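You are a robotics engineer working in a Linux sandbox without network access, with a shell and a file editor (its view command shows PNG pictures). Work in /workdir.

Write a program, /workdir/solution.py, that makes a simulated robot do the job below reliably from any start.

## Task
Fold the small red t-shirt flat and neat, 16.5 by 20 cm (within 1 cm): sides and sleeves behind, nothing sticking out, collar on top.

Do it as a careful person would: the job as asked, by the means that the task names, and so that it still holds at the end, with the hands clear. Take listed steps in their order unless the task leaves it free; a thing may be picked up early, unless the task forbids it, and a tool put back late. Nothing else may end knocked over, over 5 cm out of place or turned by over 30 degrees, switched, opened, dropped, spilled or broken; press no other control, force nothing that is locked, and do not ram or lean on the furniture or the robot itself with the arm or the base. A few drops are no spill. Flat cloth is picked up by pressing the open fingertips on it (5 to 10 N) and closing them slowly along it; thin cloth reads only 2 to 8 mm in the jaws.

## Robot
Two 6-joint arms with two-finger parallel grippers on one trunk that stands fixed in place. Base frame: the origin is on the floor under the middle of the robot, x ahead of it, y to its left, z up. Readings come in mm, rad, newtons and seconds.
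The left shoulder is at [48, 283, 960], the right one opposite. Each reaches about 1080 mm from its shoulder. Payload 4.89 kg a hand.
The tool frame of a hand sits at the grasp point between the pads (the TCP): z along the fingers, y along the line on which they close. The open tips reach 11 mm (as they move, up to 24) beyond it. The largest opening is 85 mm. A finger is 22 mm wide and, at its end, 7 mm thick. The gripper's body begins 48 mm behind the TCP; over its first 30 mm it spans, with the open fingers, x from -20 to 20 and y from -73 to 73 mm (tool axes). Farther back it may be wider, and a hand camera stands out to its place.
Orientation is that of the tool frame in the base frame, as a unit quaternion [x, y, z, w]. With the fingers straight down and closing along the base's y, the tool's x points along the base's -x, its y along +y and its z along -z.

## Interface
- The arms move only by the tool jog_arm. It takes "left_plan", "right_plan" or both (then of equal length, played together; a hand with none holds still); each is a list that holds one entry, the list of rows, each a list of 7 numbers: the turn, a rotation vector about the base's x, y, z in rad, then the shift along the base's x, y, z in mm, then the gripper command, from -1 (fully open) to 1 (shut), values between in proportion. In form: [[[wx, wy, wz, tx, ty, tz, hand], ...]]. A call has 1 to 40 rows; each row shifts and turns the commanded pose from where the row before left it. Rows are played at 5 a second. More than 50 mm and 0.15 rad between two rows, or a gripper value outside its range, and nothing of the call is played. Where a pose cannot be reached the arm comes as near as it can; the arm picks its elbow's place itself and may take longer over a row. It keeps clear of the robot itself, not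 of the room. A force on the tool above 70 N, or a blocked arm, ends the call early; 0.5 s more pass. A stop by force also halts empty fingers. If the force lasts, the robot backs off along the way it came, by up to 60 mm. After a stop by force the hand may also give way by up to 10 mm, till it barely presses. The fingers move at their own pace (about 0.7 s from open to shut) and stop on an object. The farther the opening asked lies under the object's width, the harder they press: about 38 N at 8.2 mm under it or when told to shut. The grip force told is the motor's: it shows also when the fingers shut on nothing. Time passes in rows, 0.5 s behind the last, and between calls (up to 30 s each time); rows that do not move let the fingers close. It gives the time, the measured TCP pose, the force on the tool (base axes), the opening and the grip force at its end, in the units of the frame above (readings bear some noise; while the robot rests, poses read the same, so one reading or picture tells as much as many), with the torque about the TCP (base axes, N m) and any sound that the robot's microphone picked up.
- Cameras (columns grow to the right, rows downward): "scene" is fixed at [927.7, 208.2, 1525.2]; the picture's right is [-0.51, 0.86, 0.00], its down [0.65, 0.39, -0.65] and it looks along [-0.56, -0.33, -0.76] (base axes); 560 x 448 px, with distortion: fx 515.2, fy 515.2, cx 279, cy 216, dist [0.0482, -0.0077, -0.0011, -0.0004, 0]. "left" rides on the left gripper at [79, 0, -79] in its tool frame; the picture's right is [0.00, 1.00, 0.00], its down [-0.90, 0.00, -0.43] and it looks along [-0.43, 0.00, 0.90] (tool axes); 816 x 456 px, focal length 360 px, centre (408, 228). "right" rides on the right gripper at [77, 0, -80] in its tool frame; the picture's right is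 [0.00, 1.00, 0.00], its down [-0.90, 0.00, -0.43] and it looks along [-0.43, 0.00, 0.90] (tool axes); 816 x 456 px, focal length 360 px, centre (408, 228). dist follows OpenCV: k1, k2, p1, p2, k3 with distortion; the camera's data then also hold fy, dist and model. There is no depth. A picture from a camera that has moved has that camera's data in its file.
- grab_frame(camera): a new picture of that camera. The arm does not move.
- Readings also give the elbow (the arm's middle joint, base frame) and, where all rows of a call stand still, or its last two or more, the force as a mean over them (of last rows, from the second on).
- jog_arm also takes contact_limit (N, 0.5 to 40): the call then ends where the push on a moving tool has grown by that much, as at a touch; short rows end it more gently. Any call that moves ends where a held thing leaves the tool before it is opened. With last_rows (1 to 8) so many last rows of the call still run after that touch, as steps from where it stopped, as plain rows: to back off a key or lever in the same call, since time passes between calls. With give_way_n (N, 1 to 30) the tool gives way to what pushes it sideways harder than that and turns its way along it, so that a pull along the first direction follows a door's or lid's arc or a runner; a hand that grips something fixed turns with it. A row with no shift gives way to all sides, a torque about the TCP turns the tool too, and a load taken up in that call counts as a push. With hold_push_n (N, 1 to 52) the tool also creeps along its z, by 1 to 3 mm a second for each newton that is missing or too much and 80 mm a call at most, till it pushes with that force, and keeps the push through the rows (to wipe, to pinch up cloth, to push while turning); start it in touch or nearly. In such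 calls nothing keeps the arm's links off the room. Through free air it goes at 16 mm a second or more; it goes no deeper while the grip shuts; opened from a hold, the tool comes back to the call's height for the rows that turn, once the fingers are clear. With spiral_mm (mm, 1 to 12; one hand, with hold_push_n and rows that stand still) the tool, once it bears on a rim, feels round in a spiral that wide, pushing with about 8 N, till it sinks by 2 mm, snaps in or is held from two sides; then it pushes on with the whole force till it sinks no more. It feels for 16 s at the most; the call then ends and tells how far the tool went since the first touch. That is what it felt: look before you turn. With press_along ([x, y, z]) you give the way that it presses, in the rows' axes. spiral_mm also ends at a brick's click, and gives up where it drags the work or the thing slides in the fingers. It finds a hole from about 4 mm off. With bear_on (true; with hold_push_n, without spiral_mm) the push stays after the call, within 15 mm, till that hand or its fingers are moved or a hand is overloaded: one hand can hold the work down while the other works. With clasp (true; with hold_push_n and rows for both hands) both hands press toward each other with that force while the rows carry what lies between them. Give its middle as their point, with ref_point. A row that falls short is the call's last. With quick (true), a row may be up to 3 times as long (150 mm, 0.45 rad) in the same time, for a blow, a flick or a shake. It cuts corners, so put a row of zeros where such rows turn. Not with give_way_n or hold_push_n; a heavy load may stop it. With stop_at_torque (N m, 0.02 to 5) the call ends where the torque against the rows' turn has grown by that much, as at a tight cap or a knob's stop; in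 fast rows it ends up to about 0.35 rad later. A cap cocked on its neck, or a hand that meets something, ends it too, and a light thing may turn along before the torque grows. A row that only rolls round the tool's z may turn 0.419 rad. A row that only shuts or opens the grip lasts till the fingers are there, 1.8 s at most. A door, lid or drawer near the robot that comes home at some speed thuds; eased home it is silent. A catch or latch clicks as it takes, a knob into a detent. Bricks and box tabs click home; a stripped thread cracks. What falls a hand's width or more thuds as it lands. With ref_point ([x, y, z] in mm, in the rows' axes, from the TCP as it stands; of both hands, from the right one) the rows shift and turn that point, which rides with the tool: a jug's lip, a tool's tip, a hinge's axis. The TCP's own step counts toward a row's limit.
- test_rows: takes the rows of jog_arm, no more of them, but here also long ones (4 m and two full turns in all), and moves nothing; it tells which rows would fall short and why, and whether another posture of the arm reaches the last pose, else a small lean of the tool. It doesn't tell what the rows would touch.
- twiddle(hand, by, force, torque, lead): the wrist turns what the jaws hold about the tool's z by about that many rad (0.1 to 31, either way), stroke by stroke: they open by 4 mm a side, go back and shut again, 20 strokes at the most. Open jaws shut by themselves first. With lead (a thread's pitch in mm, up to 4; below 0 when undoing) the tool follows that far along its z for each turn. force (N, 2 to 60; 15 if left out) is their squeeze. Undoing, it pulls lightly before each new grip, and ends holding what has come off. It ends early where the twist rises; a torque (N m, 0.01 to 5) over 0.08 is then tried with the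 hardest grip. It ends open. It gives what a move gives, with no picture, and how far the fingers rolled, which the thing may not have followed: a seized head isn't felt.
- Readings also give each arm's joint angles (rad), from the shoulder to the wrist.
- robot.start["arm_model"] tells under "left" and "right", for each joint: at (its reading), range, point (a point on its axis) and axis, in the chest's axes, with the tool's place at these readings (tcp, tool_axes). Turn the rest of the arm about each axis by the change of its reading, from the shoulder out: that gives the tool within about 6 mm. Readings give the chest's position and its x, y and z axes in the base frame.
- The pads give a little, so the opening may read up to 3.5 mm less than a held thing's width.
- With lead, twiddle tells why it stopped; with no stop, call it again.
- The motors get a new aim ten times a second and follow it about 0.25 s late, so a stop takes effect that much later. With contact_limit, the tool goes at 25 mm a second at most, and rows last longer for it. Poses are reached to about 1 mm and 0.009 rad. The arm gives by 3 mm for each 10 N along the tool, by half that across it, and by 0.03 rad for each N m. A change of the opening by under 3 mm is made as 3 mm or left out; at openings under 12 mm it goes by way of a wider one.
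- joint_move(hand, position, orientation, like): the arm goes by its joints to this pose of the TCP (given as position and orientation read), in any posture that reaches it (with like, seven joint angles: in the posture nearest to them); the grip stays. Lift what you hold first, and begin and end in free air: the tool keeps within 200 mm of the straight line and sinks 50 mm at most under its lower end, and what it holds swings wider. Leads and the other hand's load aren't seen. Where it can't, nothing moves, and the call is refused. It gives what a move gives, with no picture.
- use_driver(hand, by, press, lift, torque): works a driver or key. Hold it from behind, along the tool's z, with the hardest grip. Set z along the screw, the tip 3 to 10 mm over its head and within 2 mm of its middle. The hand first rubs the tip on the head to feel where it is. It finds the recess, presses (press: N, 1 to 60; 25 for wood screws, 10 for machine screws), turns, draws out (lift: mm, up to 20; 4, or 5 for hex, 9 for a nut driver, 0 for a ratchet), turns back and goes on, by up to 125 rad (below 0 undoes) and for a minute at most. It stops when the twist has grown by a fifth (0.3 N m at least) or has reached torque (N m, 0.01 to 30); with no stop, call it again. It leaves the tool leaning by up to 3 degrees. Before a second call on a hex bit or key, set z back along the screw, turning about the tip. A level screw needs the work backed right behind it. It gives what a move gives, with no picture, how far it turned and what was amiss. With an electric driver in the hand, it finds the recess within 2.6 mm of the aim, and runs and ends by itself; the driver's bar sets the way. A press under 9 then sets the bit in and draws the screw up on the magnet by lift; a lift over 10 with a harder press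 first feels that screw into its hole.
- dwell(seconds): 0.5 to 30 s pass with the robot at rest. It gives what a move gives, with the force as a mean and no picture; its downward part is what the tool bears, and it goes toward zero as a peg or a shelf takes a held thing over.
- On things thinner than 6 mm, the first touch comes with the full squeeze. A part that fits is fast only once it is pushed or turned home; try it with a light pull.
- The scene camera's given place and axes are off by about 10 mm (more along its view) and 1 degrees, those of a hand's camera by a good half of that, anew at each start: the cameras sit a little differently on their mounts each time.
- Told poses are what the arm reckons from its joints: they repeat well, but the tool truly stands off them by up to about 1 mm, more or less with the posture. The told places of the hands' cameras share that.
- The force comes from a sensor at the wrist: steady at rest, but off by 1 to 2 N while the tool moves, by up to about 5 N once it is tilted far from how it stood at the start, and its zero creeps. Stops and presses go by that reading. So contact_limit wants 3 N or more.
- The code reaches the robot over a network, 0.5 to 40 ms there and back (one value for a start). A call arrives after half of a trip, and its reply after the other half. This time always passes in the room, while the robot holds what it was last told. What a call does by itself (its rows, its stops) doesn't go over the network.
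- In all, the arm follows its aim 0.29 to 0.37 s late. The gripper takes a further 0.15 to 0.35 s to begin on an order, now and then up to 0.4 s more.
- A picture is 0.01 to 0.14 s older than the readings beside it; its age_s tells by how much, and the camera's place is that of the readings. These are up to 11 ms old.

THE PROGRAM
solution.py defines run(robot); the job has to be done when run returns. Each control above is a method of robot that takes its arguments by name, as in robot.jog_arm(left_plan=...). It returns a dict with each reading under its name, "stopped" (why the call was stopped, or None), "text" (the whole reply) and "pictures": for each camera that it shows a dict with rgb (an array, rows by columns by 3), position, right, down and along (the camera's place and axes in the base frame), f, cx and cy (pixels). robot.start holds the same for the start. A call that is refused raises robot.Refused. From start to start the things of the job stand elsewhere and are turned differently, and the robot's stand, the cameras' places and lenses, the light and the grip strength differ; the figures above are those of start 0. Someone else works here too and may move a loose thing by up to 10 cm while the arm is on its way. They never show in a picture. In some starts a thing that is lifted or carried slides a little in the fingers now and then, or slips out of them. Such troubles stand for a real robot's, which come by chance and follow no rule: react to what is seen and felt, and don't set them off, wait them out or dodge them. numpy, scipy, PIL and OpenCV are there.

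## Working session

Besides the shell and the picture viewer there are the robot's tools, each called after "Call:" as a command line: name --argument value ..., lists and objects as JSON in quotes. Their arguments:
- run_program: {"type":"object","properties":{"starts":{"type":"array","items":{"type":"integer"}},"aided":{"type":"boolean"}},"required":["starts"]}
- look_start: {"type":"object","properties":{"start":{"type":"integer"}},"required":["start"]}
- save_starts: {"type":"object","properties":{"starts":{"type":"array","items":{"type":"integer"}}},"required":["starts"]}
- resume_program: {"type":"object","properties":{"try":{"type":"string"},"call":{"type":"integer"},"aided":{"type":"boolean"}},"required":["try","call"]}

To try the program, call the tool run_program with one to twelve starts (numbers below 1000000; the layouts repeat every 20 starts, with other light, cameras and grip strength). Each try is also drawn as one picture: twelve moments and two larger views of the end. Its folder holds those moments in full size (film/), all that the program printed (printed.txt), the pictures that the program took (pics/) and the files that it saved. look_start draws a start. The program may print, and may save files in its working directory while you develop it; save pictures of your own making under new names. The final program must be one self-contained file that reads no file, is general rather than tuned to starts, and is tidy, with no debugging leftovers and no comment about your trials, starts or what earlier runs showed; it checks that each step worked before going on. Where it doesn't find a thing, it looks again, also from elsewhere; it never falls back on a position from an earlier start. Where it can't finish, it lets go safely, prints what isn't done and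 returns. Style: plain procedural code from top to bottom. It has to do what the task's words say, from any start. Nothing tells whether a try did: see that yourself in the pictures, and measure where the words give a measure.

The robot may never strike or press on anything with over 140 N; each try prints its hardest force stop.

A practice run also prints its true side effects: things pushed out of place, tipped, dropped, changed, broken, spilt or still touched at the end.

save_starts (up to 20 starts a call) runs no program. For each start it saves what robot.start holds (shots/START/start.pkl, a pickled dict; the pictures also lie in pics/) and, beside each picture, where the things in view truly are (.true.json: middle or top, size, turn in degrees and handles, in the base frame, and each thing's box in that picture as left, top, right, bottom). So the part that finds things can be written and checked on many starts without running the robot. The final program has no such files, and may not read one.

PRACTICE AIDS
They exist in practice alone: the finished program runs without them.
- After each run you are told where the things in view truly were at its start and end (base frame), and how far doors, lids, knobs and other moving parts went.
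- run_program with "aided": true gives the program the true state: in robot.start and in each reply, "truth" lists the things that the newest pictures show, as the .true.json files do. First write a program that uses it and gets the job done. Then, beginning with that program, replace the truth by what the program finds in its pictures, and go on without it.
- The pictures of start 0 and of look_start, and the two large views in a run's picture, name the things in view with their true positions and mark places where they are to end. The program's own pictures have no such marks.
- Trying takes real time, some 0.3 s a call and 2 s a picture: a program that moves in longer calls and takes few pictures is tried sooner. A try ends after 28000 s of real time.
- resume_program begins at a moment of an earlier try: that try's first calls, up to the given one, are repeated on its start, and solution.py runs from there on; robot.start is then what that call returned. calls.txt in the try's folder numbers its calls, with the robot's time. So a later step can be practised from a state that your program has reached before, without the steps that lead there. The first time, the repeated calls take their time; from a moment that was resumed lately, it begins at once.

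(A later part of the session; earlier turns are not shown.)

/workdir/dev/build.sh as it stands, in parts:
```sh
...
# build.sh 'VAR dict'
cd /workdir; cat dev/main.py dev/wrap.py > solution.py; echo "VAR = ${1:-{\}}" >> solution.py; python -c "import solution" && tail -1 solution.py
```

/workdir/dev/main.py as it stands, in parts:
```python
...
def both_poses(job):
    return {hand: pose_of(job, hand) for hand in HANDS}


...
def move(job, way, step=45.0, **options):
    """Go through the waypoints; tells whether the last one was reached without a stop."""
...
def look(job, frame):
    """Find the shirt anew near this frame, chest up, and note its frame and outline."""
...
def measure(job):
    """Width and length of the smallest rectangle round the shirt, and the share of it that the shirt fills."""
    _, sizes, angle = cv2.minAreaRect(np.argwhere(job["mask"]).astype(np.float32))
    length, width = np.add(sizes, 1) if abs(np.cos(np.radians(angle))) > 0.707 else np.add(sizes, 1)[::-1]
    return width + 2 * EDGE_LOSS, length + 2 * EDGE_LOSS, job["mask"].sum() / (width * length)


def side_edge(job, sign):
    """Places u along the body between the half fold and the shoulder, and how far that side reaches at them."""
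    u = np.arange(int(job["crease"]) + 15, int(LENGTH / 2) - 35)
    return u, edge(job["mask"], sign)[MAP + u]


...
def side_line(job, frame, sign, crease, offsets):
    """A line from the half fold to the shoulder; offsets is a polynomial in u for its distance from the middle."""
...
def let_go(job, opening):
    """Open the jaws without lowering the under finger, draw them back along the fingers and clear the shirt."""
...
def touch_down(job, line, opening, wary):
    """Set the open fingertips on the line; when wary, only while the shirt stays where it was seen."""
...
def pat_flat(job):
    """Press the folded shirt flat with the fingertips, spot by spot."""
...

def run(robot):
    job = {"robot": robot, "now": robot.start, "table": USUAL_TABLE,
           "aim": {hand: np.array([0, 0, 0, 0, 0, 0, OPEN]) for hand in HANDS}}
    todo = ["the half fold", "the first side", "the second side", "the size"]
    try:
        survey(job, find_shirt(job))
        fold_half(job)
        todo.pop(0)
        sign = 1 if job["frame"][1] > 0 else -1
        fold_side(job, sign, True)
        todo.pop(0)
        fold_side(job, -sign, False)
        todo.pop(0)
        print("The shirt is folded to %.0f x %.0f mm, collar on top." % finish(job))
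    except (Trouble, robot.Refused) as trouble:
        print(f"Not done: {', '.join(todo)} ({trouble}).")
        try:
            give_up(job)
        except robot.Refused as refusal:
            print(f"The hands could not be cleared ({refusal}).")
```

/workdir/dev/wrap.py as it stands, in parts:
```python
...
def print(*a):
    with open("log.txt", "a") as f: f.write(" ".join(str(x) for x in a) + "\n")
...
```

View /workdir/pics/t.png

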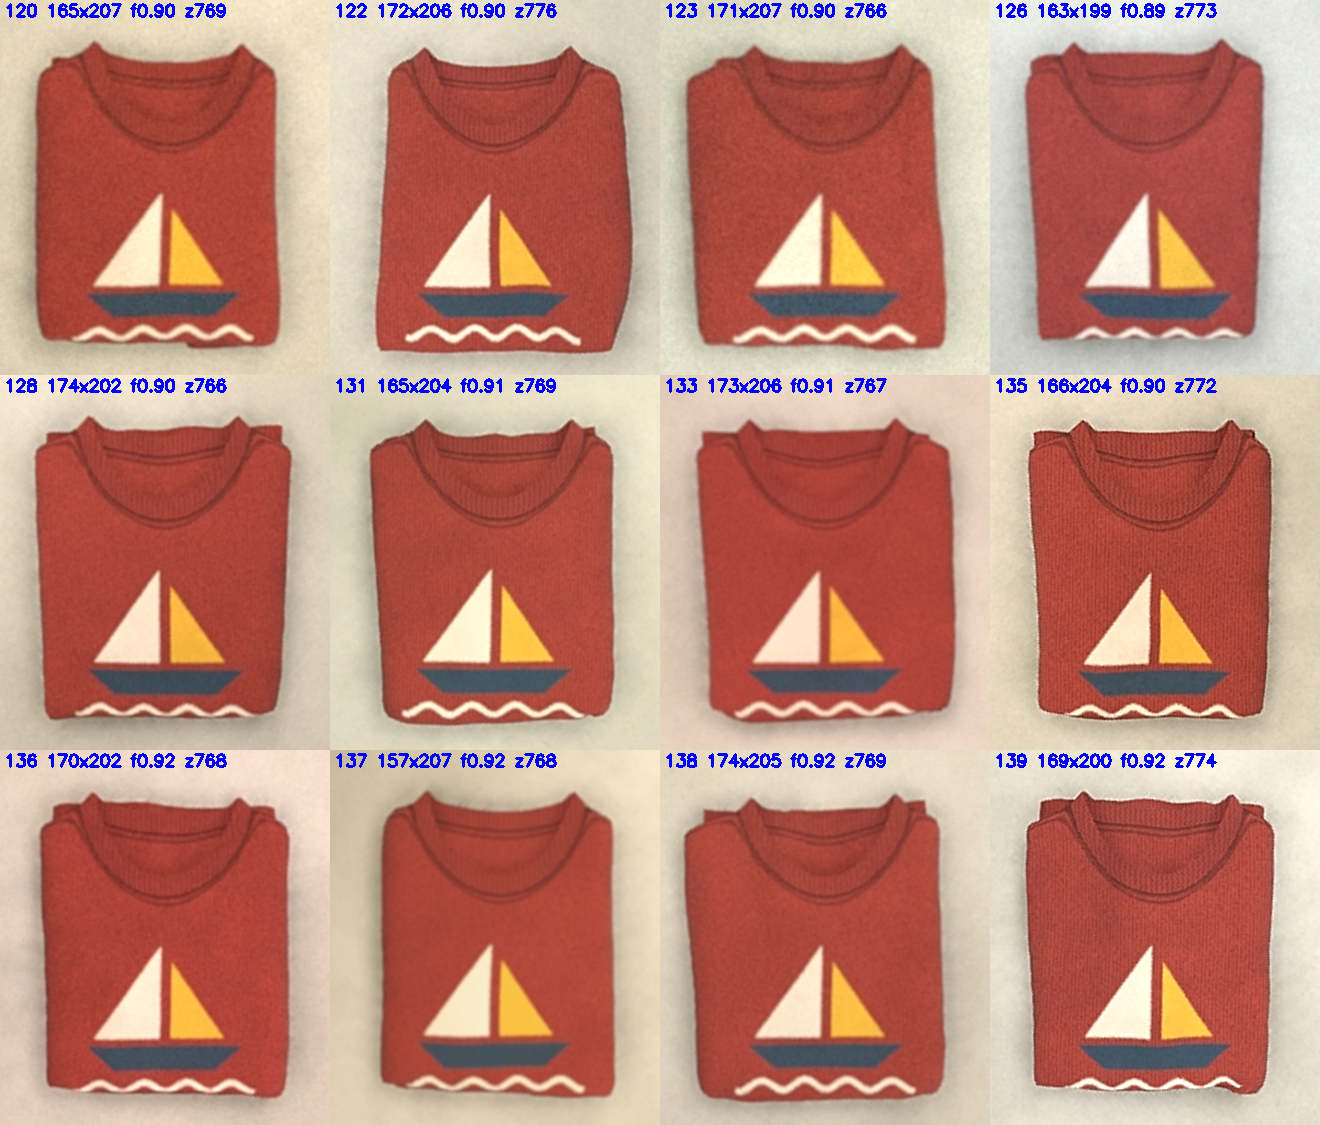

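```bash
cd /workdir && cat > dev/roll.py <<'EOF'
import sys,glob,re,numpy as np
runs=sorted(sum([glob.glob(g) for g in sys.argv[1].split(',')],[]),key=lambda d:(d.split('_')[0],int(d.split('start')[-1])))
out=[]
for d in runs:
    L=open(d+'/log.txt').read().split('\n')
    P=[i for i,l in enumerate(L) if l.startswith('pinch True')]
    K=[i for i,l in enumerate(L) if l.startswith('look')]
    if len(P)<3 or len(K)<3: continue
    T=lambda l:np.array(eval(l[l.index('[['):]))
    Ts=[(i,T(l)) for i,l in enumerate(L) if l.startswith('      T')]
    i=P[2]; before=[t for j,t in Ts if j<i]; after=[t for j,t in Ts if j>i]
    op=eval(re.search(r'\[[\d., ]+\]',L[i])[0]); sp=np.array(eval(L[i][L[i].index('[['):])); s=np.sign(sp[0,1])
    E=lambda l:[np.array(x.split(),float) for x in re.findall(r'\[([^\]]*)\]',l[l.index('edges'):])]
    e1=E(L[K[1]]); e2=E(L[K[2]]); f=1 if s>0 else 0
    hem,sl=(1,2) if s>0 else (0,3); hem2,sl2=(0,3) if s>0 else (1,2)
    seq=[before[-3],before[-1],after[0],after[1],after[3]]
    roll=(e2[f]-e1[f])
    out.append((roll[1],"%4s op %s roll %s w %3.0f | hem1 %s z%s | sl1 %s z%s| neck %s | hem2 %s sl2 %s"%(d.split('start')[-1],op,roll.astype(int),e2[0][1]+e2[1][1],[int(s*t[hem,1]) for t in seq],seq[2][hem,2],[int(s*t[sl,1]) for t in seq],seq[2][sl,2],[int(s*t[4,1]) for t in seq],[int(s*t[hem2,1]) for t in seq[2:]],[int(s*t[sl2,1]) for t in seq[2:]])))
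for _,l in sorted(out): print(l)
EOF
python dev/roll.py "runs/015_*,runs/014_start114,runs/014_start101,runs/014_start109"
```

```text
 126 op [8.5, 6.8] roll [-15  -9  -6] w 146 | hem1 [-8, 1, 1, 9, 8] z11 | sl1 [27, 36, 38, 46, 45] z1| neck [5, 20, -86, 12, 7] | hem2 [-57, 35, 32] sl2 [-23, -7, -9]
 137 op [7.5, 8.1] roll [-4 -7 -8] w 148 | hem1 [-22, -11, -10, 2, 3] z2 | sl1 [36, 45, 48, 57, 57] z1| neck [-3, 17, -83, 12, 11] | hem2 [-67, 11, 10] sl2 [-29, -14, -15]
 131 op [6.7, 7.8] roll [-6 -5 -4] w 151 | hem1 [-8, -4, -4, 6, 6] z3 | sl1 [32, 37, 39, 48, 46] z1| neck [2, 19, -87, 14, 8] | hem2 [-78, 28, 23] sl2 [-28, -14, -16]
 114 op [6.6, 7.3] roll [ 0 -2 -3] w 159 | hem1 [-9, 2, 3, 3, 3] z2 | sl1 [12, 22, 23, 23, 23] z1| neck [-2, 19, -84, 13, 8] | hem2 [-67, 14, 10] sl2 [-39, -31, -32]
 128 op [7.6, 6.3] roll [-3  0  3] w 159 | hem1 [-14, -10, -13, -10, -11] z10 | sl1 [25, 33, 33, 33, 33] z1| neck [0, 12, -83, 7, 4] | hem2 [-66, 24, 20] sl2 [-37, -28, -29]
 136 op [5.9, 6.7] roll [0 0 0] w 158 | hem1 [-7, -2, -2, -1, -1] z2 | sl1 [27, 33, 34, 34, 33] z1| neck [1, 15, -87, 10, 8] | hem2 [-66, 29, 28] sl2 [-45, -35, -36]
 120 op [6.8, 6.5] roll [ 2  1 -1] w 155 | hem1 [-42, -39, -39, -29, -29] z2 | sl1 [21, 22, 25, 30, 28] z1| neck [2, 21, -92, 13, 9] | hem2 [-72, -2, -4] sl2 [-27, -10, -11]
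 135 op [6.4, 6.4] roll [-2  2  8] w 162 | hem1 [-27, -25, -38, -30, -31] z7 | sl1 [31, 32, 32, 37, 36] z1| neck [1, 14, -83, 10, 3] | hem2 [-73, 28, 23] sl2 [-39, -19, -22]
 138 op [4.9, 6.7] roll [3 2 4] w 160 | hem1 [-24, -24, -25, -23, -23] z9 | sl1 [-3, -2, -2, 1, 1] z1| neck [-1, 14, -92, 7, -3] | hem2 [-76, 37, 28] sl2 [-34, -21, -21]
 139 op [6.8, 6.4] roll [0 2 8] w 155 | hem1 [-4, -3, -7, 0, 0] z2 | sl1 [19, 23, 24, 25, 25] z1| neck [6, 21, -87, 17, 12] | hem2 [-75, 39, 34] sl2 [-12, 9, 7]
 109 op [7.3, 6.8] roll [7 6 7] w 148 | hem1 [-16, -4, -28, -16, -17] z5 | sl1 [34, 40, 39, 47, 47] z4| neck [6, 24, -103, 14, 8] | hem2 [-80, -10, -16] sl2 [-26, -14, -14]
 101 op [7.9, 7.6] roll [7 9 6] w 182 | hem1 [-18, -18, -16, -19, -20] z2 | sl1 [25, 27, 29, 28, 28] z1| neck [-4, 11, -62, 8, 7] | hem2 [-54, 51, 49] sl2 [-25, -3, -3]
 123 op [7.3, 7.3] roll [ 6  9 10] w 161 | hem1 [-29, -27, -29, -18, -19] z6 | sl1 [26, 26, 28, 34, 33] z1| neck [2, 22, -92, 16, 11] | hem2 [-69, 1, -3] sl2 [-32, -20, -20]
 133 op [4.3, 5.0] roll [11 10  3] w 169 | hem1 [-35, -29, -29, -27, -29] z2 | sl1 [18, 18, 20, 20, 19] z2| neck [-4, 10, -87, 9, 1] | hem2 [-79, 28, 20] sl2 [-34, -27, -28]
 122 op [7.0, 6.3] roll [12 14 19] w 164 | hem1 [-23, -20, -20, -19, -19] z2 | sl1 [24, 24, 25, 24, 23] z1| neck [7, 26, -87, 21, 19] | hem2 [-64, 24, 22] sl2 [-27, -12, -13]
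```

```bash
cd /workdir && for d in runs/00[7-9]_* runs/01[0-3]_*; do [ -f $d/log.txt ] && echo "$(basename $d) $(grep -m1 -oE '\{.*\}' $d/log.txt) $(grep -oE '[0-9]+ x [0-9]+' $d/log.txt | tail -1) $(grep -E '^(DRAG|SWING_IN)' $d/solution.py | cut -c1-42 | tr '\n' ' ')"; done | cut -c1-220
```

```text
007_start13 {'vv': 120, 'w': 26, 'ws': 32, 'H': 190}  
007_start15 {'vv': 135, 'w': 44, 'ws': 50, 'H': 180}  
007_start16 {'vv': 135, 'w': 26, 'ws': 46, 'H': 200}  
007_start2 {'vv': 120, 'w': 34, 'ws': 40, 'H': 190}  
007_start5 {'vv': 120, 'w': 34, 'ws': 46, 'H': 175}  
007_start6 {'vv': 100, 'w': 34, 'ws': 40, 'H': 190}  
007_start8 {'vv': 135, 'w': 34, 'ws': 40, 'H': 190}  
007_start9 {'vv': 82, 'w': 34, 'ws': 40, 'H': 190}  
008_start0   
009_start13 {'vv': 122, 'w': 34, 'ws': 42, 'push': 10, 't': 0.5, 'wig': 0.3, 'rel': 22, 'zl': 14}  
009_start15 {'vv': 122, 'w': 34, 'ws': 42, 'push': 7, 't': 0.25, 'wig': 0.3, 'rel': 22, 'zl': 14}  
009_start2 {'vv': 122, 'w': 34, 'ws': 42, 'push': 7, 't': 0.5, 'wig': 0, 'rel': 22, 'zl': 14}  
009_start4 {'vv': 110, 'w': 34, 'ws': 42, 'push': 7, 't': 0.7, 'wig': 0.3, 'rel': 22, 'zl': 8}  
009_start5 {'vv': 135, 'w': 34, 'ws': 48, 'push': 7, 't': 0.5, 'wig': 0.3, 'rel': 22, 'zl': 14}  
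009_start6 {'vv': 122, 'w': 34, 'ws': 52, 'push': 7, 't': 0.5, 'wig': 0, 'rel': 22, 'zl': 14}  
009_start8 {'vv': 122, 'w': 34, 'ws': 34, 'push': 7, 't': 0.5, 'wig': 0, 'rel': 22, 'zl': 14}  
009_start9 {'vv': 122, 'w': 34, 'ws': 48, 'push': 7, 't': 0.7, 'wig': 0, 'rel': 22, 'zl': 14}  
010_start21 {}  
010_start27 {} 169 x 205 
010_start30 {} 171 x 208 
010_start32 {} 170 x 204 
011_start41 {} 179 x 202 
011_start43 {'SECOND_DRAG': 15.0} 168 x 205 
011_start47 {'FIRST_UP': 170.0, 'SIDE_UP': 155.0} 165 x 198 
011_start50 {'NEAR_EXTRA': 3.0} 157 x 198 
011_start51 {'HALF_INSET': 25.0} 166 x 205 
011_start54 {'SET_DOWN': 6.0} 162 x 206 
011_start57 {'FIRST_UP': 170.0, 'SIDE_UP': 155.0, 'SIDE_IN': 170.0} 164 x 201 
011_start58 {'SIDE_IN': 135.0} 165 x 204 
012_start61 {'SECOND_DRAG': 15.0} 167 x 202 
012_start62 {'SECOND_DRAG': 15.0, 'SIDE_IN': 135.0} 176 x 199 
012_start63 {'SECOND_DRAG': 20.0} 172 x 201 
012_start64 {'SECOND_DRAG': 20.0, 'SIDE_IN': 135.0} 181 x 201 
012_start65 {'SECOND_DRAG': 25.0} 174 x 205 
012_start66 {'SECOND_DRAG': 25.0, 'SIDE_IN': 135.0, 'SIDE_UP': 135.0} 171 x 198 
012_start67 {'SECOND_DRAG': 15.0, 'SIDE_IN': 120.0, 'SIDE_UP': 120.0, 'FIRST_UP': 120.0} 168 x 200 
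012_start68 {'SECOND_DRAG': 20.0, 'SIDE_IN': 120.0, 'SIDE_UP': 120.0, 'FIRST_UP': 120.0} 174 x 205 
012_start69 {'SECOND_DRAG': 15.0, 'FIRST_DRAG': 25.0, 'SIDE_IN': 135.0} 166 x 198 
012_start70 {'SECOND_DRAG': 20.0, 'HALF_INSET': 25.0, 'SIDE_IN': 135.0} 174 x 200 
012_start72 {'SECOND_DRAG': 15.0, 'HALF_INSET': 15.0, 'SIDE_IN': 135.0} 176 x 202 
012_start74 {'SECOND_DRAG': 20.0, 'HALF_DRAG': 40.0, 'SIDE_IN': 135.0} 183 x 200 
013_start80 {} 164 x 200 
013_start81 {} 165 x 203 
013_start82 {'SIDE_IN': 170.0, 'SECOND_DRAG': 22.0, 'SECOND_BULGE': 14.0, 'SIDE_BULGE': 5.0} 162 x 202 
013_start83 {} 166 x 198 
013_start84 {'SIDE_IN': 170.0} 167 x 202 
013_start85 {'SIDE_IN': 170.0, 'SECOND_DRAG': 22.0, 'SECOND_BULGE': 14.0, 'SIDE_BULGE': 5.0} 161 x 201 
013_start86 {} 161 x 203 
013_start87 {} 164 x 204 
013_start89 {'SIDE_IN': 170.0} 183 x 198 
013_start90 {'SIDE_IN': 170.0} 172 x 199 
013_start92 {'SIDE_IN': 170.0} 173 x 200 
013_start94 {'SIDE_IN': 170.0, 'SECOND_DRAG': 22.0, 'SECOND_BULGE': 14.0, 'SIDE_BULGE': 5.0}  
```

```bash
cd /workdir && python - <<'EOF'
w=open('dev/wrap.py').read()
w=w.replace("def run(robot):",'''STROKE = None
def stroke(job, sign, length, inset):
    u, reach = side_edge(job, sign)
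    line = side_line(job, job["frame"], sign, job["crease"], np.polyfit(u, reach - inset, 1))
    if touch_down(job, line, 20.0, False):
        end = {hand: pose + np.array([*(length * line["out"]), 0, 0, 0, 0, 0]) for hand, pose in both_poses(job).items()}
        move(job, [end], step=6)
    let_go(job, 20.0)
    print("stroke", sign, length, inset)
    look(job, job["frame"])
def finish(job):
    pat_flat(job)
    if STROKE:
        s = 1 if job["frame"][1] > 0 else -1
        s *= STROKE[2]
        stroke(job, s, *STROKE[:2]); stroke(job, -s, *STROKE[:2]); pat_flat(job)
    return measure(job)[:2]
def run(robot):''')
open('dev/wrap_stroke.py','w').write(w)
EOF
cat dev/main.py dev/wrap_stroke.py > solution.py; echo 'VAR = {s:dict(STROKE=k, SECOND_BULGE=15.0) for s,k in zip(range(140,152),[(15,28,1),(15,28,-1),(30,28,1),(30,28,-1),(25,18,1),(25,18,-1)]*2)}' >> solution.py; python -c "import solution; print(solution.VAR)"
```

```text
{140: {'STROKE': (15, 28, 1), 'SECOND_BULGE': 15.0}, 141: {'STROKE': (15, 28, -1), 'SECOND_BULGE': 15.0}, 142: {'STROKE': (30, 28, 1), 'SECOND_BULGE': 15.0}, 143: {'STROKE': (30, 28, -1), 'SECOND_BULGE': 15.0}, 144: {'STROKE': (25, 18, 1), 'SECOND_BULGE': 15.0}, 145: {'STROKE': (25, 18, -1), 'SECOND_BULGE': 15.0}, 146: {'STROKE': (15, 28, 1), 'SECOND_BULGE': 15.0}, 147: {'STROKE': (15, 28, -1), 'SECOND_BULGE': 15.0}, 148: {'STROKE': (30, 28, 1), 'SECOND_BULGE': 15.0}, 149: {'STROKE': (30, 28, -1), 'SECOND_BULGE': 15.0}, 150: {'STROKE': (25, 18, 1), 'SECOND_BULGE': 15.0}, 151: {'STROKE': (25, 18, -1), 'SECOND_BULGE': 15.0}}
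```

Call:
run_program --starts '[140,141,142,143,144,145,146,147,148,149,150,151]' --aided true

```text
start 140: the program ran to its end; ended at 221 s after 79 calls; force stops 0; side effects: none; picture: runs/016_start140/film.png
truly, at the start (base frame, mm): small red t-shirt middle [567.0, 31.0, 742.0], its own corners (two of the hem, then the upper outer ends) [[333.0, 132.0, 742.0], [401.0, -162.0, 742.0], [717.0, -171.0, 743.0], [613.0, 278.0, 743.0]], the middle of its top edge [742.0, 71.0, 742.0], 100% lying open; yellow gumdrop middle [1050.0, -185.0, 750.0], turned 0.0 degrees
truly, at the end (base frame, mm): small red t-shirt middle [530.0, 21.0, 751.0], its own corners (two of the hem, then the upper outer ends) [[587.0, 92.0, 742.0], [592.0, 64.0, 745.0], [534.0, 37.0, 751.0], [556.0, 1.0, 741.0]], the middle of its top edge [605.0, 86.0, 749.0], 27% lying open

start 141: the program ran to its end; ended at 223 s after 79 calls; force stops 0; side effects: none; picture: runs/016_start141/film.png
truly, at the start (base frame, mm): small red t-shirt middle [596.0, -98.0, 742.0], its own corners (two of the hem, then the upper outer ends) [[390.0, 52.0, 742.0], [391.0, -249.0, 742.0], [698.0, -328.0, 743.0], [696.0, 133.0, 743.0]], the middle of its top edge [776.0, -97.0, 742.0], 100% lying open
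truly, at the end (base frame, mm): small red t-shirt middle [559.0, -91.0, 751.0], its own corners (two of the hem, then the upper outer ends) [[630.0, -148.0, 742.0], [620.0, -161.0, 744.0], [600.0, -66.0, 741.0], [559.0, -108.0, 748.0]], the middle of its top edge [632.0, -158.0, 750.0], 27% lying open

start 142: the program ran to its end; ended at 219 s after 79 calls; force stops 0; side effects: none; picture: runs/016_start142/film.png
truly, at the start (base frame, mm): small red t-shirt middle [473.0, -41.0, 742.0], its own corners (two of the hem, then the upper outer ends) [[264.0, 104.0, 742.0], [272.0, -197.0, 742.0], [580.0, -268.0, 743.0], [567.0, 192.0, 743.0]], the middle of its top edge [653.0, -36.0, 742.0], 100% lying open
truly, at the end (base frame, mm): small red t-shirt middle [435.0, -32.0, 751.0], its own corners (two of the hem, then the upper outer ends) [[494.0, -93.0, 742.0], [453.0, -107.0, 751.0], [473.0, -17.0, 741.0], [442.0, -45.0, 745.0]], the middle of its top edge [509.0, -96.0, 747.0], 28% lying open

start 143: the program ran to its end; ended at 220 s after 79 calls; force stops 0; side effects: none; picture: runs/016_start143/film.png
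truly, at the start (base frame, mm): small red t-shirt middle [489.0, 60.0, 742.0], its own corners (two of the hem, then the upper outer ends) [[252.0, 154.0, 742.0], [329.0, -138.0, 742.0], [645.0, -137.0, 743.0], [528.0, 308.0, 743.0]], the middle of its top edge [663.0, 106.0, 742.0], 100% lying open
truly, at the end (base frame, mm): small red t-shirt middle [450.0, 54.0, 750.0], its own corners (two of the hem, then the upper outer ends) [[501.0, 127.0, 742.0], [524.0, 85.0, 743.0], [440.0, 85.0, 747.0], [470.0, 58.0, 741.0]], the middle of its top edge [530.0, 110.0, 746.0], 30% lying open

start 144: the program ran to its end; ended at 217 s after 79 calls; force stops 0; side effects: none; picture: runs/016_start144/film.png
truly, at the start (base frame, mm): small red t-shirt middle [488.0, 40.0, 742.0], its own corners (two of the hem, then the upper outer ends) [[262.0, 157.0, 742.0], [308.0, -140.0, 742.0], [622.0, -173.0, 743.0], [553.0, 282.0, 743.0]], the middle of its top edge [666.0, 67.0, 742.0], 100% lying open
truly, at the end (base frame, mm): small red t-shirt middle [454.0, 30.0, 751.0], its own corners (two of the hem, then the upper outer ends) [[514.0, 109.0, 742.0], [520.0, 65.0, 742.0], [458.0, 49.0, 750.0], [474.0, 20.0, 741.0]], the middle of its top edge [525.0, 94.0, 748.0], 28% lying open

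start 145: the program ran to its end; ended at 221 s after 79 calls; force stops 0; side effects: none; picture: runs/016_start145/film.png
truly, at the start (base frame, mm): small red t-shirt middle [496.0, 41.0, 742.0], its own corners (two of the hem, then the upper outer ends) [[277.0, 171.0, 742.0], [307.0, -129.0, 742.0], [619.0, -178.0, 743.0], [573.0, 280.0, 743.0]], the middle of its top edge [675.0, 59.0, 742.0], 100% lying open; yellow gumdrop middle [950.0, -185.0, 750.0], turned 0.0 degrees; gingerbread side middle [1010.0, -108.0, 775.0], turned 0.0 degrees; red gumdrop middle [1005.0, -185.0, 750.0], turned 0.0 degrees
truly, at the end (base frame, mm): small red t-shirt middle [458.0, 34.0, 751.0], its own corners (two of the hem, then the upper outer ends) [[517.0, 108.0, 742.0], [517.0, 92.0, 742.0], [467.0, 46.0, 749.0], [483.0, 17.0, 741.0]], the middle of its top edge [537.0, 96.0, 747.0], 28% lying open

start 146: the program ran to its end; ended at 217 s after 79 calls; force stops 0; side effects: none; picture: runs/016_start146/film.png
truly, at the start (base frame, mm): small red t-shirt middle [487.0, 9.0, 742.0], its own corners (two of the hem, then the upper outer ends) [[294.0, 175.0, 742.0], [271.0, -125.0, 742.0], [570.0, -228.0, 743.0], [605.0, 231.0, 743.0]], the middle of its top edge [666.0, -4.0, 742.0], 100% lying open
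truly, at the end (base frame, mm): small red t-shirt middle [455.0, 17.0, 751.0], its own corners (two of the hem, then the upper outer ends) [[532.0, -44.0, 742.0], [484.0, -49.0, 742.0], [478.0, 33.0, 741.0], [456.0, -6.0, 747.0]], the middle of its top edge [526.0, -48.0, 747.0], 28% lying open

start 147: the program ran to its end; ended at 224 s after 79 calls; force stops 0; side effects: none; picture: runs/016_start147/film.png
truly, at the start (base frame, mm): small red t-shirt middle [547.0, 98.0, 742.0], its own corners (two of the hem, then the upper outer ends) [[299.0, 151.0, 742.0], [422.0, -124.0, 742.0], [734.0, -71.0, 743.0], [545.0, 349.0, 743.0]], the middle of its top edge [712.0, 172.0, 742.0], 100% lying open; yellow gumdrop middle [1000.0, -85.0, 750.0], turned 0.0 degrees
truly, at the end (base frame, mm): small red t-shirt middle [516.0, 87.0, 751.0], its own corners (two of the hem, then the upper outer ends) [[569.0, 171.0, 742.0], [592.0, 145.0, 743.0], [497.0, 118.0, 748.0], [552.0, 72.0, 741.0]], the middle of its top edge [587.0, 150.0, 749.0], 27% lying open

start 148: the program ran to its end; ended at 213 s after 79 calls; force stops 0; side effects: none; picture: runs/016_start148/film.png
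truly, at the start (base frame, mm): small red t-shirt middle [500.0, -14.0, 742.0], its own corners (two of the hem, then the upper outer ends) [[305.0, 149.0, 742.0], [286.0, -151.0, 742.0], [586.0, -250.0, 743.0], [615.0, 209.0, 743.0]], the middle of its top edge [680.0, -26.0, 742.0], 100% lying open
truly, at the end (base frame, mm): small red t-shirt middle [465.0, -6.0, 751.0], its own corners (two of the hem, then the upper outer ends) [[519.0, -75.0, 742.0], [507.0, -66.0, 746.0], [510.0, 22.0, 741.0], [459.0, -18.0, 748.0]], the middle of its top edge [536.0, -76.0, 751.0], 26% lying open

start 149: the program ran to its end; ended at 209 s after 79 calls; force stops 0; side effects: none; picture: runs/016_start149/film.png
truly, at the start (base frame, mm): small red t-shirt middle [480.0, -66.0, 742.0], its own corners (two of the hem, then the upper outer ends) [[262.0, 65.0, 742.0], [290.0, -234.0, 742.0], [601.0, -286.0, 743.0], [559.0, 173.0, 743.0]], the middle of its top edge [659.0, -49.0, 742.0], 100% lying open
truly, at the end (base frame, mm): small red t-shirt middle [448.0, -59.0, 751.0], its own corners (two of the hem, then the upper outer ends) [[514.0, -132.0, 744.0], [510.0, -128.0, 741.0], [489.0, -30.0, 741.0], [441.0, -83.0, 748.0]], the middle of its top edge [519.0, -126.0, 753.0], 26% lying open

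start 150: the program ran to its end; ended at 222 s after 79 calls; force stops 0; side effects: none; picture: runs/016_start150/film.png
truly, at the start (base frame, mm): small red t-shirt middle [552.0, 120.0, 742.0], its own corners (two of the hem, then the upper outer ends) [[346.0, 269.0, 742.0], [348.0, -32.0, 742.0], [655.0, -110.0, 743.0], [651.0, 351.0, 743.0]], the middle of its top edge [732.0, 121.0, 742.0], 100% lying open
truly, at the end (base frame, mm): small red t-shirt middle [516.0, 107.0, 751.0], its own corners (two of the hem, then the upper outer ends) [[573.0, 181.0, 741.0], [585.0, 157.0, 741.0], [501.0, 138.0, 749.0], [532.0, 93.0, 741.0]], the middle of its top edge [586.0, 172.0, 753.0], 28% lying open

start 151: the program ran to its end; ended at 225 s after 79 calls; force stops 0; side effects: none; picture: runs/016_start151/film.png
truly, at the start (base frame, mm): small red t-shirt middle [466.0, -1.0, 742.0], its own corners (two of the hem, then the upper outer ends) [[239.0, 113.0, 742.0], [289.0, -184.0, 742.0], [604.0, -212.0, 743.0], [527.0, 242.0, 743.0]], the middle of its top edge [643.0, 29.0, 742.0], 100% lying open
truly, at the end (base frame, mm): small red t-shirt middle [429.0, -16.0, 751.0], its own corners (two of the hem, then the upper outer ends) [[486.0, 58.0, 742.0], [486.0, 29.0, 743.0], [422.0, 2.0, 749.0], [457.0, -34.0, 741.0]], the middle of its top edge [503.0, 49.0, 744.0], 27% lying open
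```

```bash
cd /workdir; SV=0 python dev/fin.py "runs/016_*"; for d in runs/016_*; do echo "== $d"; grep -E "^(look|stroke|Not|Trace)" $d/log.txt | tail -7 | sed -E 's/look \[[^]]*\] [-0-9.]+//' | cut -c1-170; grep -E "^moved" $d/log.txt | cut -d' ' -f2| tr '\n' ' '; grep -oE "'top_z': [0-9.]+" $d/log.txt | cut -d' ' -f2 | tail -8| tr '\n' ' '; echo; done;python dev/roll.py "runs/016_*"
```

```text
140 {'STROKE': (15, 28, 1), 'SECOND_BULGE': 15.0} own 161x206 f0.91 hull 162x207 f0.90 med 156 T 772.0 [[74, 14, 2], [59, -10, 5], [-2, 10, 11], [-10, -31, 1], [84, -3, 9]]
141 {'STROKE': (15, 28, -1), 'SECOND_BULGE': 15.0} own 160x202 f0.91 hull 161x202 f0.91 med 155 T 768.0 [[77, 6, 2], [79, -10, 4], [-2, 44, 1], [-2, -15, 8], [85, 0, 10]]
142 {'STROKE': (30, 28, 1), 'SECOND_BULGE': 15.0} own 168x206 f0.91 hull 171x208 f0.90 med 160 T 768.0 [[72, -9, 2], [53, -48, 11], [4, 30, 1], [1, -12, 5], [85, -1, 7]]
143 {'STROKE': (30, 28, -1), 'SECOND_BULGE': 15.0} own 184x202 f0.91 hull 186x204 f0.90 med 177 T 767.0 [[74, 35, 2], [64, -12, 3], [0, 43, 7], [5, 3, 1], [85, 3, 6]]
144 {'STROKE': (25, 18, 1), 'SECOND_BULGE': 15.0} own 173x200 f0.91 hull 176x201 f0.90 med 163 T 771.0 [[85, 16, 2], [59, -19, 2], [3, 12, 10], [-6, -20, 1], [82, -2, 8]]
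145 {'STROKE': (25, 18, -1), 'SECOND_BULGE': 15.0} own 162x205 f0.92 hull 165x206 f0.91 med 160 T 769.0 [[79, 23, 2], [69, 11, 2], [1, 9, 9], [-6, -24, 1], [87, 1, 7]]
146 {'STROKE': (15, 28, 1), 'SECOND_BULGE': 15.0} own 168x202 f0.92 hull 172x201 f0.92 med 162 T 768.0 [[85, 4, 2], [55, -33, 2], [-7, 22, 1], [5, -22, 7], [84, -3, 7]]
147 {'STROKE': (15, 28, -1), 'SECOND_BULGE': 15.0} own 168x202 f0.92 hull 171x202 f0.92 med 162 T 768.0 [[85, 27, 2], [84, -8, 3], [-3, 39, 8], [4, -32, 1], [84, -1, 9]]
148 {'STROKE': (30, 28, 1), 'SECOND_BULGE': 15.0} own 157x204 f0.92 hull 156x204 f0.93 med 152 T 768.0 [[72, -11, 2], [57, -13, 6], [-4, 51, 1], [-11, -14, 8], [84, 0, 11]]
149 {'STROKE': (30, 28, -1), 'SECOND_BULGE': 15.0} own 156x202 f0.93 hull 159x202 f0.92 med 152 T 768.0 [[84, -7, 4], [78, -7, 1], [-8, 44, 1], [-2, -27, 8], [83, 1, 13]]
150 {'STROKE': (25, 18, 1), 'SECOND_BULGE': 15.0} own 177x200 f0.91 hull 178x200 f0.90 med 170 T 768.0 [[80, 17, 1], [73, -8, 1], [-2, 35, 9], [-10, -19, 1], [84, 2, 13]]
151 {'STROKE': (25, 18, -1), 'SECOND_BULGE': 15.0} own 164x202 f0.92 hull 163x205 f0.92 med 160 T 770.0 [[77, 18, 2], [57, -3, 3], [-8, 22, 9], [-7, -29, 1], [83, 0, 4]]
== runs/016_start140
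 155 x 205 f0.92 crease -102.5 edges [76.5 76.5 79.5] [72.5 71.5 71.5]
 158 x 204 f0.92 crease -102.5 edges [78.5 78.5 80.5] [74.5 72.5 74.5]
stroke 1 15 28
 160 x 206 f0.91 crease -102.5 edges [79.5 78.5 82.5] [75.5 73.5 73.5]
stroke -1 15 28
 160 x 206 f0.91 crease -103.5 edges [80.5 79.5 82.5] [74.5 72.5 75.5]
 161 x 206 f0.91 crease -104.5 edges [79.5 79.5 82.5] [75.5 73.5 74.5]
0 0 0 0 0 2 779.0 772.0 772.0 772.0 772.0 772.0 772.0 772.0 
== runs/016_start141
 154 x 200 f0.92 crease -98.5 edges [65.5 69.5 72.5] [79.5 79.5 78.5]
 156 x 202 f0.92 crease -99.0 edges [69.5 71.5 73.5] [78.5 79.5 79.5]
stroke 1 15 28
 158 x 202 f0.92 crease -99.5 edges [69.5 70.5 73.5] [79.5 80.5 80.5]
stroke -1 15 28
 160 x 202 f0.90 crease -101.5 edges [70.5 71.5 73.5] [78.5 80.5 82.5]
 160 x 202 f0.91 crease -101.5 edges [71.5 72.5 74.5] [78.5 80.5 81.5]
0 0 0 0 0 0 776.0 769.0 769.0 770.0 768.0 768.0 768.0 768.0 
== runs/016_start142
 164 x 208 f0.90 crease -108.5 edges [67.5 70.5 75.5] [78.5 82.5 85.5]
 166 x 207 f0.91 crease -108.5 edges [69.5 71.5 75.5] [79.5 83.5 87.5]
stroke -1 30 28
 166 x 208 f0.91 crease -109.5 edges [70.5 72.5 74.5] [79.5 83.5 89.5]
stroke 1 30 28
 168 x 206 f0.91 crease -108.5 edges [69.5 72.5 76.5] [80.5 83.5 89.5]
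 168 x 206 f0.91 crease -108.5 edges [70.5 73.5 76.5] [80.5 84.5 89.5]
0 0 0 0 4 0 775.0 769.0 769.0 769.0 768.0 768.0 768.0 768.0 
== runs/016_start143
 169 x 204 f0.90 crease -99.5 edges [83.5 88.5 93.5] [72.5 72.5 72.5]
 174 x 204 f0.90 crease -100.5 edges [85.5 91.5 96.5] [75.5 74.5 73.5]
stroke -1 30 28
 182 x 203 f0.90 crease -100.5 edges [ 94.5  99.5 103.5] [74.5 73.5 72.5]
stroke 1 30 28
 184 x 203 f0.90 crease -102.5 edges [ 95.5 100.5 104.5] [75.5 73.5 73.5]
 184 x 202 f0.91 crease -101.5 edges [ 95.5 100.5 105.5] [75.5 73.5 73.5]
0 0 12 0 0 0 776.0 769.0 770.0 768.0 767.0 767.0 767.0 767.0 
== runs/016_start144
 164 x 201 f0.91 crease -99.5 edges [78.5 78.5 82.5] [72.5 75.5 78.5]
 170 x 201 f0.91 crease -99.5 edges [79.5 80.5 85.5] [76.5 77.5 80.5]
stroke 1 25 18
 170 x 201 f0.91 crease -100.5 edges [79.5 80.5 85.5] [77.5 78.5 81.5]
stroke -1 25 18
 173 x 201 f0.90 crease -101.5 edges [79.5 82.5 88.5] [77.5 77.5 80.5]
 173 x 200 f0.91 crease -100.5 edges [79.5 82.5 87.5] [77.5 78.5 81.5]
0 0 0 0 0 0 777.0 772.0 772.0 771.0 771.0 771.0 771.0 771.0 
== runs/016_start145
 156 x 205 f0.92 crease -104.5 edges [80.5 82.5 83.5] [70.5 70.5 68.5]
 161 x 205 f0.92 crease -104.5 edges [81.5 82.5 85.5] [71.5 72.5 71.5]
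stroke -1 25 18
 162 x 204 f0.92 crease -105.5 edges [82.5 84.5 86.5] [71.5 72.5 72.5]
stroke 1 25 18
 162 x 205 f0.92 crease -105.5 edges [81.5 83.5 85.5] [71.5 72.5 72.5]
 162 x 205 f0.92 crease -106.0 edges [81.5 83.5 86.5] [71.5 73.5 72.5]
0 0 0 0 0 0 777.0 770.0 770.0 770.0 769.0 769.0 769.0 769.0 
== runs/016_start146
 163 x 202 f0.91 crease -98.5 edges [67.5 70.5 71.5] [81.5 84.5 86.5]
 166 x 200 f0.93 crease -99.5 edges [70.5 73.5 77.5] [81.5 84.5 86.5]
stroke -1 15 28
 168 x 200 f0.93 crease -99.5 edges [72.5 74.5 78.5] [82.5 84.5 86.5]
stroke 1 15 28
 168 x 200 f0.93 crease -99.5 edges [71.5 74.5 78.5] [83.5 85.5 87.5]
 168 x 202 f0.92 crease -99.5 edges [73.5 74.5 78.5] [82.5 85.5 87.5]
0 0 109 0 0 0 776.0 769.0 769.0 769.0 768.0 768.0 768.0 768.0 
== runs/016_start147
 157 x 206 f0.92 crease -99.5 edges [77.5 76.5 76.5] [75.5 75.5 75.5]
 166 x 202 f0.92 crease -99.5 edges [80.5 82.5 86.5] [75.5 75.5 75.5]
stroke -1 15 28
 168 x 204 f0.92 crease -99.5 edges [81.5 84.5 86.5] [76.5 75.5 77.5]
stroke 1 15 28
 169 x 203 f0.92 crease -99.5 edges [81.5 83.5 86.5] [76.5 76.5 78.5]
 168 x 202 f0.92 crease -99.5 edges [81.5 84.5 88.5] [76.5 76.5 77.5]
0 0 0 0 0 0 778.0 770.0 769.0 768.0 768.0 768.0 768.0 768.0 
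== runs/016_start148
 151 x 204 f0.92 crease -99.5 edges [72.5 72.5 68.5] [72.5 74.5 76.5]
 154 x 204 f0.92 crease -101.5 edges [77.5 73.5 72.5] [72.5 73.5 75.5]
stroke -1 30 28
 155 x 203 f0.92 crease -101.5 edges [78.5 74.5 71.5] [73.5 73.5 76.5]
stroke 1 30 28
 156 x 204 f0.92 crease -102.5 edges [77.5 74.5 73.5] [75.5 74.5 75.5]
 157 x 204 f0.92 crease -102.5 edges [78.5 74.5 73.5] [74.5 74.5 75.5]
0 0 7 0 0 0 774.0 769.0 769.0 768.0 768.0 768.0 768.0 768.0 
== runs/016_start149
 153 x 202 f0.92 crease -98.5 edges [66.5 70.5 72.5] [76.5 78.5 76.5]
 154 x 202 f0.94 crease -99.5 edges [69.5 71.5 72.5] [77.5 79.5 79.5]
stroke 1 30 28
 156 x 202 f0.93 crease -99.5 edges [69.5 70.5 73.5] [78.5 80.5 80.5]
stroke -1 30 28
 156 x 202 f0.93 crease -99.5 edges [69.5 70.5 73.5] [80.5 80.5 80.5]
 156 x 202 f0.93 crease -100.5 edges [70.5 70.5 72.5] [79.5 80.5 81.5]
0 0 17 0 0 0 774.0 768.0 768.0 768.0 768.0 768.0 768.0 768.0 
== runs/016_start150
 166 x 201 f0.92 crease -98.5 edges [79.5 83.5 84.5] [76.5 78.5 76.5]
 171 x 200 f0.92 crease -98.5 edges [81.5 83.5 84.5] [78.5 82.5 83.5]
stroke 1 25 18
 174 x 200 f0.92 crease -97.5 edges [79.5 82.5 85.5] [79.5 84.5 84.5]
stroke -1 25 18
 176 x 200 f0.91 crease -98.5 edges [82.5 85.5 87.5] [79.5 82.5 83.5]
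 177 x 200 f0.91 crease -98.5 edges [81.5 85.5 87.5] [79.5 83.5 83.5]
0 0 0 0 0 0 774.0 769.0 769.0 770.0 768.0 768.0 768.0 768.0 
== runs/016_start151
 156 x 206 f0.91 crease -103.5 edges [76.5 76.5 78.5] [75.5 74.5 74.5]
 160 x 206 f0.91 crease -105.5 edges [77.5 80.5 82.5] [77.5 74.5 73.5]
stroke -1 25 18
 164 x 204 f0.91 crease -105.5 edges [79.5 81.5 82.5] [78.5 74.5 73.5]
stroke 1 25 18
 162 x 206 f0.91 crease -105.5 edges [78.5 80.5 83.5] [78.5 75.5 74.5]
 164 x 202 f0.92 crease -105.5 edges [78.5 80.5 82.5] [78.5 75.5 75.5]
0 0 0 19 0 3 778.0 771.0 771.0 771.0 770.0 770.0 770.0 770.0 
 148 op [6.8, 6.8] roll [-6 -6 -6] w 147 | hem1 [-31, -19, -21, -4, -6] z14 | sl1 [38, 45, 49, 57, 56] z1| neck [0, 19, -92, 14, 9] | hem2 [-71, -1, -6] sl2 [-20, -6, -6]
 141 op [6.7, 6.7] roll [-3 -4 -1] w 149 | hem1 [-15, -7, -27, -5, -5] z12 | sl1 [34, 39, 40, 47, 47] z2| neck [1, 16, -90, 11, 6] | hem2 [-70, 9, 7] sl2 [-24, -2, -5]
 147 op [6.4, 7.6] roll [ 3 -2 -3] w 152 | hem1 [-30, -22, -21, -20, -21] z2 | sl1 [33, 40, 41, 42, 42] z1| neck [-1, 15, -90, 8, 8] | hem2 [-70, 12, 11] sl2 [-30, -24, -24]
 140 op [7.1, 7.1] roll [-1 -1  1] w 148 | hem1 [-22, -12, -10, -5, -5] z2 | sl1 [29, 37, 37, 39, 38] z1| neck [2, 22, -93, 16, 12] | hem2 [-70, 21, 18] sl2 [-19, 0, -1]
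 142 op [7.1, 5.9] roll [-3 -1  7] w 153 | hem1 [-46, -43, -57, -38, -41] z18 | sl1 [26, 28, 28, 38, 38] z2| neck [4, 15, -92, 10, 6] | hem2 [-77, -1, -5] sl2 [-30, -4, -5]
 149 op [7.7, 6.3] roll [-4 -1 -3] w 149 | hem1 [-18, -6, -9, 2, 1] z10 | sl1 [39, 47, 50, 56, 55] z1| neck [-2, 16, -91, 13, 8] | hem2 [-65, 3, 0] sl2 [-26, -16, -17]
 144 op [6.8, 6.8] roll [0 0 3] w 154 | hem1 [-10, -10, -17, -12, -13] z2 | sl1 [16, 20, 20, 22, 22] z1| neck [4, 17, -90, 10, 5] | hem2 [-79, 27, 23] sl2 [-20, -6, -7]
 146 op [7.4, 7.0] roll [-1  0  6] w 155 | hem1 [-28, -24, -31, -29, -30] z10 | sl1 [22, 23, 23, 27, 27] z1| neck [-1, 13, -100, 6, 1] | hem2 [-80, 6, 2] sl2 [-29, -16, -17]
 151 op [5.2, 7.2] roll [0 0 2] w 151 | hem1 [-13, -5, -5, -4, -4] z2 | sl1 [30, 37, 39, 40, 38] z1| neck [1, 19, -93, 16, 9] | hem2 [-71, 12, 9] sl2 [-17, -12, -12]
 145 op [6.9, 6.4] roll [2 1 1] w 153 | hem1 [-23, -21, -23, -12, -11] z5 | sl1 [24, 24, 24, 32, 31] z1| neck [-3, 18, -101, 14, 9] | hem2 [-73, -2, -4] sl2 [-21, 1, 0]
 150 op [7.2, 7.2] roll [3 7 8] w 162 | hem1 [-8, -7, -7, -7, -6] z2 | sl1 [22, 25, 26, 27, 26] z1| neck [1, 13, -83, 9, 6] | hem2 [-70, 13, 11] sl2 [-39, -29, -30]
 143 op [6.4, 6.9] roll [ 4  8 11] w 161 | hem1 [-11, -7, -10, -9, -10] z5 | sl1 [13, 12, 14, 14, 13] z1| neck [2, 20, -95, 10, 4] | hem2 [-80, 24, 20] sl2 [-24, -19, -19]
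```

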